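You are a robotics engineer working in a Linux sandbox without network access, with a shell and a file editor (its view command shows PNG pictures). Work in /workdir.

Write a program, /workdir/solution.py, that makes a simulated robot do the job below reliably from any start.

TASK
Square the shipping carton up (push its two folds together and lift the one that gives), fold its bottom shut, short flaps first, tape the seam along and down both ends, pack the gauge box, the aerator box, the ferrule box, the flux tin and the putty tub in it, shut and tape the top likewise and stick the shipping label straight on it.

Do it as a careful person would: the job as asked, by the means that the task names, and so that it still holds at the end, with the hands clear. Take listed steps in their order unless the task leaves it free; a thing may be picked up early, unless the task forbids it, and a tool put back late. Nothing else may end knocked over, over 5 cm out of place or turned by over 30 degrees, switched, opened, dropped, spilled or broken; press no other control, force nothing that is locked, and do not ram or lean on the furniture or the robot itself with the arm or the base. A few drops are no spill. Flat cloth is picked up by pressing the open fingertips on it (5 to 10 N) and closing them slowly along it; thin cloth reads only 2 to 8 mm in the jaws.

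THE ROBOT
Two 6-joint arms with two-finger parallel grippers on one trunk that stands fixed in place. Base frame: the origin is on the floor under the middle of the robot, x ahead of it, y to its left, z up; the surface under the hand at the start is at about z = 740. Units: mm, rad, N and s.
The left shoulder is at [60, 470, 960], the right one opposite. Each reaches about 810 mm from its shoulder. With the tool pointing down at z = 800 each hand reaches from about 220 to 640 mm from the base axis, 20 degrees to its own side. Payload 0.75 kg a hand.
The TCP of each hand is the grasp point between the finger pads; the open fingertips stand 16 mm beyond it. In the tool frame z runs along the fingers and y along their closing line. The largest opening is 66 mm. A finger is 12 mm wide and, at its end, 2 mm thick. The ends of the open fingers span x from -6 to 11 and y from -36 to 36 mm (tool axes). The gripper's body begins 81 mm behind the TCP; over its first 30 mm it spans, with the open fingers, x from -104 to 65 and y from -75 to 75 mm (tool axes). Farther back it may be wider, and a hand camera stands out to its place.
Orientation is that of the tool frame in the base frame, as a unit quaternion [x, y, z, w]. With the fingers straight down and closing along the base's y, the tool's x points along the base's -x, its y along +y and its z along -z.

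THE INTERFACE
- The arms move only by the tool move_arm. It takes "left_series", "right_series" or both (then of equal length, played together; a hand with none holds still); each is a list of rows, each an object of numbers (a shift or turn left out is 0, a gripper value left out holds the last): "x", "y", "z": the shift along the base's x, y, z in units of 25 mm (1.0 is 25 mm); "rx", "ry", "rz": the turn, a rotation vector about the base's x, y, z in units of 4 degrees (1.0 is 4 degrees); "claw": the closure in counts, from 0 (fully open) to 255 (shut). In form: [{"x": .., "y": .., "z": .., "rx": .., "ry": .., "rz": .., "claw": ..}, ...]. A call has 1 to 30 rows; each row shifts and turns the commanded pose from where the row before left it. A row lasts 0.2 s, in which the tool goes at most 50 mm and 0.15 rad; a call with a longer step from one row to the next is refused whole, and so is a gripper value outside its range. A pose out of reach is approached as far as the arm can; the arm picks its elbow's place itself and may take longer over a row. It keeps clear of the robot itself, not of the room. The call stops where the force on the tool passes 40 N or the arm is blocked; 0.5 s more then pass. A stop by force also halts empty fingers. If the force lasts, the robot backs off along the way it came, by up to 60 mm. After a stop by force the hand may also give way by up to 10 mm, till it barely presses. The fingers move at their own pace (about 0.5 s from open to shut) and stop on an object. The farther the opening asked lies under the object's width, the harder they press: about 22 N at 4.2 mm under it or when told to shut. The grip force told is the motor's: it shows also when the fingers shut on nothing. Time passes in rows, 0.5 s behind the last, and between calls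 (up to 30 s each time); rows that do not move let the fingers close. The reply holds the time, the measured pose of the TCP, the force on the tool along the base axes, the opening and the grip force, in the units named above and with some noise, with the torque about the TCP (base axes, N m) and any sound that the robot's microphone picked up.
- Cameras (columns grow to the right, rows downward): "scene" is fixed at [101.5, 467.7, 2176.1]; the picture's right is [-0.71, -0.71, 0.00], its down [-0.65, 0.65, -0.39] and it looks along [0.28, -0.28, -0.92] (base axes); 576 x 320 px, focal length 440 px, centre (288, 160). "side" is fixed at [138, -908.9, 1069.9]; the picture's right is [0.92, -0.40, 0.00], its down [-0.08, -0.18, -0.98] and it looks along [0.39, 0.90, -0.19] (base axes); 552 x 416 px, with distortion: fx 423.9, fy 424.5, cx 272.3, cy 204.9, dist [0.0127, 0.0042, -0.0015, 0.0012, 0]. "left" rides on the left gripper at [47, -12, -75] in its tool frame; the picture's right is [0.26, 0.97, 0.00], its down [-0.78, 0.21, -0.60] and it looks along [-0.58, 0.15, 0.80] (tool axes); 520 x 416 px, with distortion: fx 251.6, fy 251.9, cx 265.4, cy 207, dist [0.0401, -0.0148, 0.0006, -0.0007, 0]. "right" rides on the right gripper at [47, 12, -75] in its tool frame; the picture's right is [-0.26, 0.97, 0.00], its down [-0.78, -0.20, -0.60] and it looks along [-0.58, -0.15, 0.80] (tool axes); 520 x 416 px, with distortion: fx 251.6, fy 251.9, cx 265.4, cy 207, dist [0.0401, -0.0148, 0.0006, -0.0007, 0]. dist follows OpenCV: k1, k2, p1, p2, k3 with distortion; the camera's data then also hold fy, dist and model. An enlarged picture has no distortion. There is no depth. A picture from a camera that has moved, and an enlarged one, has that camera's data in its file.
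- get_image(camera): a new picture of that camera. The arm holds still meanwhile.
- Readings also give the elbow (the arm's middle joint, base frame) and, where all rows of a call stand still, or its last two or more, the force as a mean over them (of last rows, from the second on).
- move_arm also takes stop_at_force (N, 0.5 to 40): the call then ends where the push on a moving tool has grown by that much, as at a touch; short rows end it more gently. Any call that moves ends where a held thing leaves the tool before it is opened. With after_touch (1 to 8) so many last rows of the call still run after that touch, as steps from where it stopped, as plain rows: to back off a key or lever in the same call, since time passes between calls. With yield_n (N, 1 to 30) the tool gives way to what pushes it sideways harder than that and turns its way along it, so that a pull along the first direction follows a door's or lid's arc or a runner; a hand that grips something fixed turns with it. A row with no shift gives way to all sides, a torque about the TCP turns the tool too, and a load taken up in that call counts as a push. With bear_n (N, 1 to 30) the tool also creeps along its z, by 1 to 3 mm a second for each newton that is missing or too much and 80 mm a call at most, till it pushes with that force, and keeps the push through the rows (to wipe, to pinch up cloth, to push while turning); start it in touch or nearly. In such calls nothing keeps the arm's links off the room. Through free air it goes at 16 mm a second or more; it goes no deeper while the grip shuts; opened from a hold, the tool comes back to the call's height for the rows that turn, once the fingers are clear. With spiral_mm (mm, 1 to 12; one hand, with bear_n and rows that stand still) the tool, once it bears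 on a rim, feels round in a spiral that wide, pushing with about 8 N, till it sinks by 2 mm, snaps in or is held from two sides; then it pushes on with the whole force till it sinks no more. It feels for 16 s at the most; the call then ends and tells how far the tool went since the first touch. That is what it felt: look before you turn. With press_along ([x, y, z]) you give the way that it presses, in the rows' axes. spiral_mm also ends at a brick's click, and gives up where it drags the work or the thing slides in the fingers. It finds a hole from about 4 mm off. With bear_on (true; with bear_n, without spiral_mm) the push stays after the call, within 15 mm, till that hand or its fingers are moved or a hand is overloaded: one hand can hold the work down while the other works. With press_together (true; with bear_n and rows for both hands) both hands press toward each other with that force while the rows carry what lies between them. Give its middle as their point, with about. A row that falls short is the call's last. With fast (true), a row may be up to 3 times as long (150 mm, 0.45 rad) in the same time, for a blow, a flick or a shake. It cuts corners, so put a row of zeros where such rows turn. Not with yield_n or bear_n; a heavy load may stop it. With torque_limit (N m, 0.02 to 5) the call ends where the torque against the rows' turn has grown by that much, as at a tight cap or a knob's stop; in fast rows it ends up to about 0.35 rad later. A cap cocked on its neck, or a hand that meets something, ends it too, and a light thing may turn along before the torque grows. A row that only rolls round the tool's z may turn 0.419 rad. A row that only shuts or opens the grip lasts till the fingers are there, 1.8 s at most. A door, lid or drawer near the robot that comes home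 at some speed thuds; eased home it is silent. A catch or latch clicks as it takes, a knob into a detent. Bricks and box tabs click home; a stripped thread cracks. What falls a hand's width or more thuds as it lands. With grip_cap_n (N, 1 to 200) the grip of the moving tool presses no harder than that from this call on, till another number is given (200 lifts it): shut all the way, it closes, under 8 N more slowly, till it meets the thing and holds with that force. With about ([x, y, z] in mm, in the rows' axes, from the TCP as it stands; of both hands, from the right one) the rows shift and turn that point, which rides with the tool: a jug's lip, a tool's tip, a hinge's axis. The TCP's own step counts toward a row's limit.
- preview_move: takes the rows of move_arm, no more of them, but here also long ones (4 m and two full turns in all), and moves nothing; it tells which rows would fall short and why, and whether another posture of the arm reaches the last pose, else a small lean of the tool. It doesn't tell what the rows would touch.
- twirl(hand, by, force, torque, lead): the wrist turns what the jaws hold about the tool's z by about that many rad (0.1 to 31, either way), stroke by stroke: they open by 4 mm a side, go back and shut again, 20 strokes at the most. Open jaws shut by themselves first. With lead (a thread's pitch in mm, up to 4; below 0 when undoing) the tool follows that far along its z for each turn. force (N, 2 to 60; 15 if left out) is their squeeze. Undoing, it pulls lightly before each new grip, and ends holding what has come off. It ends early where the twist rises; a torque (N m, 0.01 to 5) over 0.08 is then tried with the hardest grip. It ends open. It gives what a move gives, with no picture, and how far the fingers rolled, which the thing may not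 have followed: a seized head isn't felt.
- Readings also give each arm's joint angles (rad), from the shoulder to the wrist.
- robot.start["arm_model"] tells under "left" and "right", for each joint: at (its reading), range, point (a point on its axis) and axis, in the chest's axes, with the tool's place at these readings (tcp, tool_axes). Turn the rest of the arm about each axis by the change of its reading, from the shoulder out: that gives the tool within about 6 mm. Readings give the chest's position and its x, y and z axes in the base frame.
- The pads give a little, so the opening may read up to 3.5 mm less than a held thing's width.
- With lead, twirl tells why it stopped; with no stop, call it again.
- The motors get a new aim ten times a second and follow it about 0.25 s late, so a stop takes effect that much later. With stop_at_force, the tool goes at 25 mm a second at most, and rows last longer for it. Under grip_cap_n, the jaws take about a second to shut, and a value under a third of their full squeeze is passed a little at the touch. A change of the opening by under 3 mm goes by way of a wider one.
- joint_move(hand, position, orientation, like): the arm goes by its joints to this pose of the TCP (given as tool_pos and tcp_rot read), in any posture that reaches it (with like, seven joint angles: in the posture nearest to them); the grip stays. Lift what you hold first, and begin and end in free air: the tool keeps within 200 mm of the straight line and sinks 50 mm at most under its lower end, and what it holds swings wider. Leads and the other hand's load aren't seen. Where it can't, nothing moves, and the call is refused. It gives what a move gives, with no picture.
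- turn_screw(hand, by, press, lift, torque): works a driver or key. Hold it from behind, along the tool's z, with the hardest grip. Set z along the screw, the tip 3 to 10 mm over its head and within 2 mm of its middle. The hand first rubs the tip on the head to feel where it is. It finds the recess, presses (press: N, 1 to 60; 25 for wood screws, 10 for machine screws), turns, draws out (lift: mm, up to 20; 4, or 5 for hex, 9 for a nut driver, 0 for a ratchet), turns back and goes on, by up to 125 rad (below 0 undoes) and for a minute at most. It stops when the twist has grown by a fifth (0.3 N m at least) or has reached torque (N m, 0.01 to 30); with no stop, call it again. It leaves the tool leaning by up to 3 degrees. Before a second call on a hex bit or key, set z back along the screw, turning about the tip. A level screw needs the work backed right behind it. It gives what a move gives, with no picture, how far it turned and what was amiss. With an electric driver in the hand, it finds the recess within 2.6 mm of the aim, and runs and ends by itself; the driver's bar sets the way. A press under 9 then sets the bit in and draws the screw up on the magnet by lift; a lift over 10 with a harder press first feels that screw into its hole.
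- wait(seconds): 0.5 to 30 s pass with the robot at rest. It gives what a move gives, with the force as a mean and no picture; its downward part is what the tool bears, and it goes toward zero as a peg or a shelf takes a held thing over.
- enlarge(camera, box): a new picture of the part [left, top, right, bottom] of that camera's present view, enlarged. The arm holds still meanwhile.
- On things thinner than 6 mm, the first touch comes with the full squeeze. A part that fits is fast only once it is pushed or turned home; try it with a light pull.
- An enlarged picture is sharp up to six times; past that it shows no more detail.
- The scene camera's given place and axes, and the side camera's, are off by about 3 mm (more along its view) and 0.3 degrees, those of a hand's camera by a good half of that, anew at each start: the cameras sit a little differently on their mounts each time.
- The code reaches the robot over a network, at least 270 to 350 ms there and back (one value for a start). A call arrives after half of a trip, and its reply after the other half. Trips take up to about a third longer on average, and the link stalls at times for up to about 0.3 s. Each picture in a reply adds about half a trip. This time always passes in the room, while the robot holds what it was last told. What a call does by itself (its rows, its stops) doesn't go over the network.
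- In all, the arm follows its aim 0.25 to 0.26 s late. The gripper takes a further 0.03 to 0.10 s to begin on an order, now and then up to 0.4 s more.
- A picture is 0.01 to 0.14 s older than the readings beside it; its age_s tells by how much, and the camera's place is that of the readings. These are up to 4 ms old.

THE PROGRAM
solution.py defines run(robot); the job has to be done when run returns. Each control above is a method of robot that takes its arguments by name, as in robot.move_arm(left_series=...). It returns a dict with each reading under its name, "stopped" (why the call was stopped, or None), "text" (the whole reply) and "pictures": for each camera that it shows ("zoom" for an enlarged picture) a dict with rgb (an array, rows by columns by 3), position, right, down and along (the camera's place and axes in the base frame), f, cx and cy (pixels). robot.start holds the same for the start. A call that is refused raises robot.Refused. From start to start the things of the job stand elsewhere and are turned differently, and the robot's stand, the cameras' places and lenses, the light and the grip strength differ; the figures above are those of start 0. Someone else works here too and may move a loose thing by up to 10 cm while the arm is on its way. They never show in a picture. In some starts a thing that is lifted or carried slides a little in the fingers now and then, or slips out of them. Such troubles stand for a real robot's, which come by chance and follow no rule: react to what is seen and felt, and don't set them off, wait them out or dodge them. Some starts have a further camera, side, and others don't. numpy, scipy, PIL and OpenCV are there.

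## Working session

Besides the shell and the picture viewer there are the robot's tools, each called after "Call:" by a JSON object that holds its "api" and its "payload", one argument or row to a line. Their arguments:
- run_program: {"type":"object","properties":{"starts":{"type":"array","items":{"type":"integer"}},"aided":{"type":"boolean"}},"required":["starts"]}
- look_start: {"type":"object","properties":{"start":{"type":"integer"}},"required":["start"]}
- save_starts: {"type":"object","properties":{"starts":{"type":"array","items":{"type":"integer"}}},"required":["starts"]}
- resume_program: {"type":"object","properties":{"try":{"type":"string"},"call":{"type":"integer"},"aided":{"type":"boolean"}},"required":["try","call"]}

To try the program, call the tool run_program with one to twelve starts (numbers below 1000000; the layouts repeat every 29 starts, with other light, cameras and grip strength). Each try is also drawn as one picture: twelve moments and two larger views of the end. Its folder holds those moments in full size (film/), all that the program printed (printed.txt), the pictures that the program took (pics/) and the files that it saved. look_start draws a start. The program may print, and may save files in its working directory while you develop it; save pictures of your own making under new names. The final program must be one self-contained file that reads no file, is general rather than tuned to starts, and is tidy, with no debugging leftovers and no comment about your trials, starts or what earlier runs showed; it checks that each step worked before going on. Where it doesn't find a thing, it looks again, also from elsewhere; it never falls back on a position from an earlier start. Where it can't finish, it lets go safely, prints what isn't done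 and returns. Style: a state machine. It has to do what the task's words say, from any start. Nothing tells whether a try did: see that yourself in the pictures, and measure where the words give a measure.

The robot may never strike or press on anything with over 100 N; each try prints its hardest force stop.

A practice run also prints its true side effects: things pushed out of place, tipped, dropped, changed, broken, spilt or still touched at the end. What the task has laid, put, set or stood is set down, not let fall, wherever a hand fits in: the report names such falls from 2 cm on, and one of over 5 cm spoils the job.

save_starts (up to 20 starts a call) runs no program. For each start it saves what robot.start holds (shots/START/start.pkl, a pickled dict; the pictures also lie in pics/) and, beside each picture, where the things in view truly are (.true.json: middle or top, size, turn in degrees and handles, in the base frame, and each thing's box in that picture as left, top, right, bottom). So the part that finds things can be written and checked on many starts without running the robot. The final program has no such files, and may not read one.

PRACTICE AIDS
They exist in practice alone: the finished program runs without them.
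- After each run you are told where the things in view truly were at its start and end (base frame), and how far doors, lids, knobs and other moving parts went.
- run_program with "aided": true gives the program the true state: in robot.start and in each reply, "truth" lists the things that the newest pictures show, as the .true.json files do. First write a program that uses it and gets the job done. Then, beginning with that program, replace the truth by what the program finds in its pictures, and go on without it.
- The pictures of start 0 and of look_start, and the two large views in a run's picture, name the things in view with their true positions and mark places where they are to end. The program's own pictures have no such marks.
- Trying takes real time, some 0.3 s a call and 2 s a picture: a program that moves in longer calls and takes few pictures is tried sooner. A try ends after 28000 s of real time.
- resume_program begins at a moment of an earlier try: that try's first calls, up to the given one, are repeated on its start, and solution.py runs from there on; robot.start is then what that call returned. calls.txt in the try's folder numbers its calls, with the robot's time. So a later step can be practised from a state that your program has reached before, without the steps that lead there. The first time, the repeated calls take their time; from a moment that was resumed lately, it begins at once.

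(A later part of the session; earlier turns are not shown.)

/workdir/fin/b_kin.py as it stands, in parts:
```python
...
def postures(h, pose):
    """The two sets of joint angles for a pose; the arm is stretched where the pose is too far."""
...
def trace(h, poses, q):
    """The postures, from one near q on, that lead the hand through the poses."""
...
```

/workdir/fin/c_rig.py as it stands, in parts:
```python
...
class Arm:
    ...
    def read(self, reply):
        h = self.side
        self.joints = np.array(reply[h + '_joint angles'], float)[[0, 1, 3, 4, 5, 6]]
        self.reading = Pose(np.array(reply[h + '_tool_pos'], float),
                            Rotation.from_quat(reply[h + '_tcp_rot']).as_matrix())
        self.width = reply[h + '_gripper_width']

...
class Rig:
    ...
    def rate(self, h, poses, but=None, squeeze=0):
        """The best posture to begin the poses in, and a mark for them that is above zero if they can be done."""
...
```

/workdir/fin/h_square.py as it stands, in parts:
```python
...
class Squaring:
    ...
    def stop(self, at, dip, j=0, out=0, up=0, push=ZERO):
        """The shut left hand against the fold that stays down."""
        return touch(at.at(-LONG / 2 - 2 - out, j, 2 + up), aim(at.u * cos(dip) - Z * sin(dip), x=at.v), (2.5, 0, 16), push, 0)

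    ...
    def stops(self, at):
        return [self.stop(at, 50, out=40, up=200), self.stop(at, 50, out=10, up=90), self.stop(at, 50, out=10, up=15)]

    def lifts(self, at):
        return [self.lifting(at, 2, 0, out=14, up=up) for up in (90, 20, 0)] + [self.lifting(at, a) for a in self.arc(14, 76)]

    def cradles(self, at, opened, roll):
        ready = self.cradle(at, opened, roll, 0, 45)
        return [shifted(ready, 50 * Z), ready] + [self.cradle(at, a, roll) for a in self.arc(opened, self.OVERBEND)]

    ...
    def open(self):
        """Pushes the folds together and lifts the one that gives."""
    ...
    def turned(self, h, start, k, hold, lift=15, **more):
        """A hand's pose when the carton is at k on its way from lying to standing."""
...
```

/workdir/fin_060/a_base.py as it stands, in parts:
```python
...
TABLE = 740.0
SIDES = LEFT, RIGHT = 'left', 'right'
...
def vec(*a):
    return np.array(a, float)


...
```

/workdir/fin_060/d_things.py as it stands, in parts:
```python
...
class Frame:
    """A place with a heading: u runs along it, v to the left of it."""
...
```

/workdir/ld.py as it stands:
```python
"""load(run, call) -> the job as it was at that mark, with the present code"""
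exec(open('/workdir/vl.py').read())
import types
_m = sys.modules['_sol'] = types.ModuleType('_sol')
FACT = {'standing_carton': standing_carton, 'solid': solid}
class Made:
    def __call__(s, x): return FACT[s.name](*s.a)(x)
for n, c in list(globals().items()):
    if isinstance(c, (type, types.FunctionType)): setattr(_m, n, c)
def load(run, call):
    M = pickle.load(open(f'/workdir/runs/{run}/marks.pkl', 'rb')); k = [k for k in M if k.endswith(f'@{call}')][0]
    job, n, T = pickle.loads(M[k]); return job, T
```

```bash
cd /workdir; cat > t1.py <<'E'
exec(open('ld.py').read())
job,T=load('061_start32',115); sq=job.squaring; rig=job.rig
mark = lambda h, plan,but=('carton', 'table'): round(float(rig.rate(h, plan, but)[0]),2)
for x,y in itertools.product((480,450),(-70,-40,-10,20,50,80)):
    at=Frame(vec(x,y,TABLE),-90)
    print(x,y,mark(LEFT, [*sq.stops(at), sq.stop(at, 50, out=10)]), mark(RIGHT, sq.lifts(at)),mark(RIGHT, sq.lifts(at),None), [mark(RIGHT, sq.cradles(at, sq.AJAR, roll)) for roll in (1, -1)], [mark(RIGHT, sq.cradles(at, sq.AJAR, roll),None) for roll in (1, -1)])
E
python3 t1.py; cat fin/g_items.py
```

```text
480 -70 0.13 -0.61 0.26 [-0.5, -0.37] [0.12, 0.27]
480 -40 0.13 -0.61 0.26 [-0.34, -0.23] [0.12, 0.27]
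480 -10 0.13 -0.46 0.26 [-0.06, -0.04] [0.12, 0.27]
480 20 0.13 -0.36 0.26 [0.03, 0.06] [0.12, 0.27]
480 50 0.13 -0.36 0.26 [0.07, 0.11] [0.07, 0.11]
480 80 0.13 -0.15 0.26 [-0.27, -0.19] [-0.27, -0.19]
450 -70 0.13 -0.61 0.26 [-0.49, -0.37] [0.12, 0.27]
450 -40 0.13 -0.6 0.26 [-0.34, -0.23] [0.12, 0.28]
450 -10 0.13 -0.46 0.26 [-0.06, -0.04] [0.12, 0.28]
450 20 0.13 -0.36 0.26 [0.03, 0.06] [0.13, 0.28]
450 50 0.13 -0.36 0.26 [0.13, 0.28] [0.13, 0.28]
450 80 0.13 -0.15 0.26 [0.07, 0.09] [0.07, 0.09]


# ---------------------------------------------------------------- the five items

PACKING_PLACE = Frame(vec(390, 50, TABLE), 0)
FLOOR = TABLE + 2 * BOARD
# Where each item goes in the carton (along, across, height of its foot); the hand's body has to fit between the flaps.
SLOTS = {'gauge box': (-40, 33, 0), 'aerator box': (30, 38, 0), 'ferrule box': (30, -33, 0),
         'putty tub': (-40, -42, 0), 'flux tin': (-40, 30, 36)}
Grasp = namedtuple('Grasp', 'R cost')   # the hand's orientation in the item's axes


class Packing:
    """Sets the items aside, where the left hand reaches them from straight above, and later into the carton."""

    PADS = vec(2, 0, 8)
    LEEWAY = 14   # of the jaws' opening on an item, which may lie askew in them
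    REACH = 578   # of the left hand pointing down, from its shoulder

    def __init__(self, rig, eye):
        self.rig, self.eye = rig, eye
        self.foot = dict.fromkeys(ITEMS, TABLE)   # the height that each item stands at
        self.extent = None                        # the least x and the most y at which the table is known to bear an item
        self.verge = 285                          # the y from which on an item is out of the way; less if room is short
        self.holding, self.packed = {}, []
        self.failed = []                          # items with the grasps that missed them

    def place(self, name):
        return self.eye.things[name].frame(self.foot[name])

    def take_down(self, name, at):
        item, thing = ITEMS[name], self.eye.things[name]
        self.foot[name] = at.origin[2]
        thing.become(solid(item.size, at.origin[2], CIRCLE if item.round else CUBE), (*at.origin[:2], at.yaw), thing.spread)
        self.eye.enter_up(name)

    def hand(self, name, at, R, back=0, up=0, gap=None):
        R = rot(Z, at.yaw) @ R
        return touch(at.at(0, 0, ITEMS[name].size[2] - 8 + up) - back * R[:, 2], R, self.PADS, gap=gap)

    def grasps(self, name, slanting):
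        """The hand straight above an item; or also tilted, rolled and askew, to reach farther."""
        item = ITEMS[name]
        tilts = (0, 15, -15, 30, -30, 42, -42, 52, -52) if slanting else (0,)
        rolls = (0, 14, -14, 26, -26) if slanting and not item.round else (0,)
        skews = (0, 15, -15) if slanting and not item.round and item.size[1] < 50 else (0,)
        found = []
        for yaw, tilt, roll, skew in itertools.product(range(0, 360, 30 if item.round else 180), tilts, rolls, skews):
            R = rot(Z, yaw + skew) @ rot(X, roll) @ rot(Y, tilt) @ aim(-Z, x=X)
            misses = sum(other == name and angle(R, tried) < 5 for other, tried in self.failed)
            found.append(Grasp(R, abs(tilt) / 600 + abs(skew) / 200 + abs(roll) / 150 + 0.1 * max(misses - 1, 0)))
        return sorted(found, key=lambda grasp: grasp.cost)

    def approach(self, name, at, R):
        gap = min(OPEN, ITEMS[name].size[1] + 22)
        return [self.hand(name, at, R, 40, 60, gap), self.hand(name, at, R, 15, 25, gap), self.hand(name, at, R, gap=gap)]

    def choose(self, h, name, slanting):
        """The mark of the best grasp, above zero if it can be done, and that grasp."""
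        best = -9, -9, None
        for R, cost in self.grasps(name, slanting):
            if best[0] > 0.12 - cost / 3:
                break
            mark = self.rig.rate(h, self.approach(name, self.place(name), R), (name, 'table'), 4)[0]
            best = max(best, (min(mark, 0.12) - cost / 3 - (mark < 0), mark, R), key=lambda entry: entry[0])
        return best[1:]

    def pick(self, h, name, slanting):
        """Lifts an item; tells whether the hand could get at it."""
        rig, eye = self.rig, self.eye
        for attempt in range(4):
            eye.find(name)
            expected, (mark, R) = self.place(name), self.choose(h, name, slanting)
            if mark < -0.05:
                return False
            rig.enter(h, self.approach(name, expected, R))
            rig.settle(h, rounds=1, within=0)
            if (eye.glance(name, h, 25) or attempt == 2) and self.place(name).apart(expected, 40) < 15:
                break
        else:
            raise Trouble(f'the {name} does not keep its place')
        _, over, down = self.approach(name, self.place(name), R)
        rig.go(h, over, step=20)
        rig.settle(h)
        rig.go(h, down, step=8, still=1)
        rig.settle(h, rounds=1)
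        if rig.arm[h].miss()[2] < -10 or not rig.clasp(h, ITEMS[name].size[1], self.LEEWAY):
            self.failed.append((name, R))
            rig.grip({h: OPEN})
            rig.go(h, shifted(down, 90 * Z)._replace(gap=None))
            raise Trouble(f'the fingers missed the {name}')
        at, size = self.place(name), ITEMS[name].size
        if not ITEMS[name].round:
            R = aim(R[:, 2] * (1, 0, 1), y=Y * R[1, 1])   # the jaws line a box up
        self.holding[h] = name, R
        rig.room.pop(name, None)
        reach = size[0] / 2 - size[2] / 2
        centres = [(self.PADS + vec(k * reach, 0, 8 - size[2] / 2) @ R) for k in (-1, 0, 1)]
        rig.arm[h].held, rig.arm[h].weight = (np.column_stack([centres, [max(size[1:]) / 2] * 3]),), 1.0
        rig.go(h, shifted(down, 70 * Z)._replace(gap=None), step=15)
        self.check(h)
        return True

    def has(self, h):
        """Whether a hand holds an item; one that has slipped out is written off."""
        if h in self.holding and not self.rig.holds(h, ITEMS[self.holding[h][0]].size[1], self.LEEWAY):
            name = self.holding.pop(h)[0]
            self.rig.arm[h].let_go()
            self.take_down(name, self.eye.things[name].frame())
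        return h in self.holding

    def check(self, h):
        name = self.holding[h][0]
        if not self.has(h):
            raise Trouble(f'the {name} has slipped out of the fingers')

    def put(self, h, at, *way):
        """Sets the held item down at a place, by way of some poses, and goes back that way."""
        rig, (name, R) = self.rig, self.holding[h]
        rig.go(h, *way, self.hand(name, at, R, up=22), step=15)
        rig.settle(h)
        self.check(h)
        rig.go(h, self.hand(name, at, R, up=0.5), step=6, still=2)
        rig.grip({h: min(OPEN, ITEMS[name].size[1] + 9)})
        del self.holding[h]
        rig.arm[h].let_go()
        self.take_down(name, at)
        rig.go(h, self.hand(name, at, R, 10, 25), *way[::-1], step=20, must=False)

    def handy(self, p, spare=0):
        """Whether a place is under the left hand and, till the carton stands, off the ground that it needs."""
        aside = p[1] >= min(self.verge, 825 - p[0]) + spare or not self.flat()
        return aside and norm((p - shoulder(LEFT))[:2]) <= self.REACH - spare

    def flat(self):
        return self.eye.things['carton'].shape is lying_carton

    def spots(self, name):
        """Free and handy places for an item, the best first."""
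        near, left = self.extent
        size, boxes = ITEMS[name].size, self.rig.obstacles((name, 'table', 'trunk'))
        outline = CIRCLE[::2] if ITEMS[name].round else np.array([[i, j, 0] for i in (-1, -0.5, 0, 0.5, 1) for j in (-1, 0, 1)])
        found = []
        for x, y, yaw in itertools.product(np.arange(near, 640, 8), np.arange(max(left, 292), 190, -12), (90, 0)):
            at = Frame(vec(x, y, TABLE), yaw)
            if self.handy(at.origin, 6):
                points = at.at(0, 0, 3) + (outline * size * (0.5, 0.5, 0)) @ rot(Z, yaw).T
                room = min(distance(points, box).min() for box in boxes)
                found.append((min(room, 22) - 0.03 * x + 0.03 * min(y, 360) - 3 * (yaw == 0), room, at))
        return [at for _, room, at in sorted(found, key=lambda entry: -entry[0]) if room > 4]

    def relays(self, h):
        """Places on the flat carton, from which the left hand can take an item anew."""
        carton, best = self.eye.things['carton'].frame(), vec(390, 20 if h == RIGHT else 150, TABLE)
        on = [Frame(carton.at(i, j, 13), yaw) for i in range(-70, 200, 30) for j in (-60, -20, 20) for yaw in (50, 0, 90)]
        return sorted(on, key=lambda at: norm(at.origin - best))

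    def lay_down(self, h):
        """Puts what a hand holds at a handy place; else on the flat carton, or back where it was."""
        rig, (name, R) = self.rig, self.holding[h]
        spots = (self.spots(name) if h == LEFT else []) + (self.relays(h) if self.flat() and self.foot[name] == TABLE else [])
        held, rig.arm[h].held = rig.arm[h].held, ()
        turned = (Frame(at.origin, at.yaw + turn) for at in spots for turn in range(0, 360, 45 if ITEMS[name].round else 180))
        plans = ((at, [self.hand(name, at, R, up=up, gap=ITEMS[name].size[1] + 9) for up in (70, 0)]) for at in turned)
        at = next((at for at, plan in plans if rig.rate(h, plan, ('table',), 4)[0] > 0.02), self.place(name))
        rig.arm[h].held = held
        high = self.hand(name, at, R, up=75)
        rig.travel(h, rig.rate(h, [high, self.hand(name, at, R)])[1])
        self.put(h, at, high)
        if h == RIGHT:
            self.eye.rest(RIGHT)

    def empty_hands(self):
        for h in SIDES:
            if self.has(h):
                self.lay_down(h)

    def fetch(self, name):
        """Brings an item to a handy place; the right hand passes on what is out of the left's reach."""
        if not self.pick(LEFT, name, True):
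            if not self.flat() or not self.pick(RIGHT, name, True):
                raise Trouble(f'no hand can get at the {name}')
            self.lay_down(RIGHT)
            if not self.pick(LEFT, name, True):
                raise Trouble(f'the left hand cannot get at the {name}')
        self.lay_down(LEFT)

    def clear(self, lane):
        """Moves aside the items that are in the carton's way or in a hand's lane, and the far ones that there is room for."""
        self.empty_hands()
        places = np.array([self.eye.find(name).origin for name in ITEMS])
        self.extent = self.extent or (min(places[:, 0].min(), STANDING_PLACE.origin[0] - 40), places[:, 1].max() + 30)
        self.rig.room['lane'] = [lane]
        far = lambda name: self.place(name).origin[0] > 600
        for _ in range(3 * len(ITEMS)):
            astray = [name for name in ITEMS if not self.handy(self.place(name).origin) or self.foot[name] > TABLE
                      or distance(self.eye.things[name].points(), lane).min() < 0]
            astray = [name for name in astray if not far(name) or self.spots(name)]
            if not astray:
                break
            name = min(astray, key=lambda name: (far(name), norm(self.place(name).origin - shoulder(LEFT))))
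            if self.spots(name):
                self.fetch(name)
            else:
                self.verge = max(self.verge - 30, 195)
        del self.rig.room['lane']
        if astray:
            raise Trouble('the items do not stay where they are put')

    def next_item(self):
        """The one in the hand, else one that the hand gets at from straight above; the one that goes on top comes last."""
        if self.has(LEFT) and self.holding[LEFT][1][2, 2] < -0.99:
            return self.holding[LEFT][0]
        self.empty_hands()
        left = [name for name in SLOTS if name not in self.packed]
        return next((name for name in left[:-1] if self.choose(LEFT, name, False)[0] > 0), left[0])

    def pack(self, name):
        rig, (i, j, z) = self.rig, SLOTS[name]
        if not self.has(LEFT):
            if np.all(np.abs(self.eye.things['carton'].frame().of(self.eye.find(name).origin)[:2]) < (END, SIDE)):
                self.packed.append(name)
                rig.room.pop(name, None)
                return
            if not self.pick(LEFT, name, False):
                self.fetch(name)
                return
        carton = self.eye.find('carton')
        R = self.holding[LEFT][1]
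        yaw = carton.yaw + math.copysign(90, j) - bearing(R[:, 0])
        at = Frame(carton.at(i, j, FLOOR - TABLE + z), yaw)
        way = [self.hand(name, Frame(carton.at(i * k, j * (k + 0.2 * (k < 0.5)), up), yaw), R)
               for k, up in ((0.4, 235 - ITEMS[name].size[2] / 2), (0.8, FLOOR - TABLE + z + 48))]
        rig.enter(LEFT, way + [self.hand(name, at, R)])
        self.check(LEFT)
        self.eye.confirm()
        rig.settle(LEFT, rounds=1)
        self.put(LEFT, at, *way)
        self.packed.append(name)
        rig.room.pop(name)
```

```bash
cd /workdir; cat > t1.py <<'E'
exec(open('ld.py').read())
job,T=load('061_start32',157); sq=job.squaring; rig=job.rig
np.set_printoptions(precision=2)
start=(Frame(vec(446,53,TABLE),-107),92)
def plan(h, hold):
    first = lambda back: sq.turned(h, start, 0, hold, lift=0, bend=(0, 12), back=back, gap=56)
    return ([first(70), first(45), first(0), sq.turned(h, start, 0, hold, lift=0, bend=(6, 12), gap=0)] + [sq.turned(h, start, k, hold) for k in (0, 0.15, 0.3, 0.5, 0.7, 0.85, 1)])
for hold in (20,1),(30,1):
    P=plan(LEFT,hold)
    for q in postures(LEFT,P[0])[:1]:
        print(hold); print(np.array(trace(LEFT,P,q))[::2])
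print(P[0].p,P[0].R,P[-1].p,P[-1].R)
E
python3 t1.py
```

```text
(20, 1)
[[ 0.96  0.22  2.77 -2.67  1.09  3.1 ]
 [ 0.87  0.34  2.62 -2.76  1.06  3.11]
 [ 0.81  0.39  2.55 -2.82  1.04  3.11]
 [ 0.76  0.13  2.54 -2.85  0.66  3.07]
 [ 0.8  -0.07  2.35 -1.69  0.17  1.98]
 [ 0.79 -0.07  2.05 -0.14  0.53  0.54]
 [ 0.74  0.08  1.68  0.11  0.99  0.44]
 [ 0.69  0.27  1.38  0.27  1.32  0.47]
 [ 0.64  0.45  1.17  0.41  1.53  0.52]]
(30, 1)
[[ 0.91  0.01  2.7  -2.59  0.67  2.93]
 [ 0.84  0.2   2.57 -2.72  0.71  3.01]
 [ 0.79  0.27  2.52 -2.79  0.72  3.04]
 [ 0.74  0.06  2.46 -2.76  0.34  2.95]
 [ 0.76 -0.06  2.24 -0.35  0.27  0.63]
 [ 0.75 -0.01  1.91  0.03  0.76  0.37]
 [ 0.7   0.17  1.53  0.2   1.22  0.37]
 [ 0.65  0.38  1.22  0.35  1.54  0.44]
 [ 0.61  0.58  0.99  0.49  1.74  0.52]]
[325.82 235.52 887.91] [[-0.45  0.48  0.75]
 [ 0.21  0.87 -0.44]
 [-0.87 -0.03 -0.49]] [405.   112.96 995.76] [[-0.87  0.   -0.5 ]
 [ 0.17  0.94 -0.3 ]
 [ 0.47 -0.34 -0.81]]
```

```bash
cd /workdir; cat > t1.py <<'E'
exec(open('ld.py').read())
job,T=load('061_start32',157); sq=job.squaring; rig=job.rig
rig.room={k:v for k,v in rig.room.items() if k in('table','trunk')}
def plan(h, start, via, hold):
    first = lambda back: sq.turned(h, start, 0, hold, lift=0, bend=(0, 12), back=back, gap=56)
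    return ([first(70), first(45), first(0), sq.turned(h, start, 0, hold)] + [sq.turned(h, (via or start[0],92), k, hold) for k in (0, 0.15, 0.3, 0.5, 0.7, 0.85, 1)])
opts=list(itertools.product((5,10,15,20,30,40),(1,)))+[(30,-1),(40,-1)]
t=time.time()
for x,yaw in itertools.product((410,450,490),(-110,-90,-72)):
    out=[]
    for y in (-110,-50,10,60,110):
        start=(Frame(vec(x,y,TABLE),yaw),92)
        out.append('/'.join('%d'%(100*min(max(rig.rate(h,plan(h,start,via,o),('carton',))[0] for o in opts) for h in SIDES)) for via in (None,Frame(vec(460,-40,TABLE),-90),Frame(vec(460,-40,TABLE),yaw))))
    print(x,yaw,*['%-14s'%o for o in out],flush=True)
print(time.time()-t)
E
python3 t1.py
```

```text
410 -110 15/15/-2       5/15/-2        -8/12/-4       -33/3/-35      -6/-29/-35    
410 -90 21/21/21       22/22/22       22/22/22       22/22/22       14/14/14      
410 -72 -24/6/-10      2/11/-10       11/15/-2       14/14/-2       14/14/-2      
450 -110 14/22/-2       3/21/-2        -25/10/-7      -12/-15/-35    0/-70/-70     
450 -90 21/21/21       22/22/22       24/23/23       24/23/23       14/14/14      
450 -72 -50/-11/-16    -9/16/-10      9/23/-2        17/23/-2       23/23/-2      
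490 -110 8/23/-2        -3/18/-2       -7/0/-11       0/-30/-35      1/-70/-70     
490 -90 22/22/22       22/22/22       24/23/23       24/24/24       14/14/14      
490 -72 -11/-28/-28    -10/6/-5       2/23/-2        11/23/-2       22/23/-2      
29.39047884941101
```

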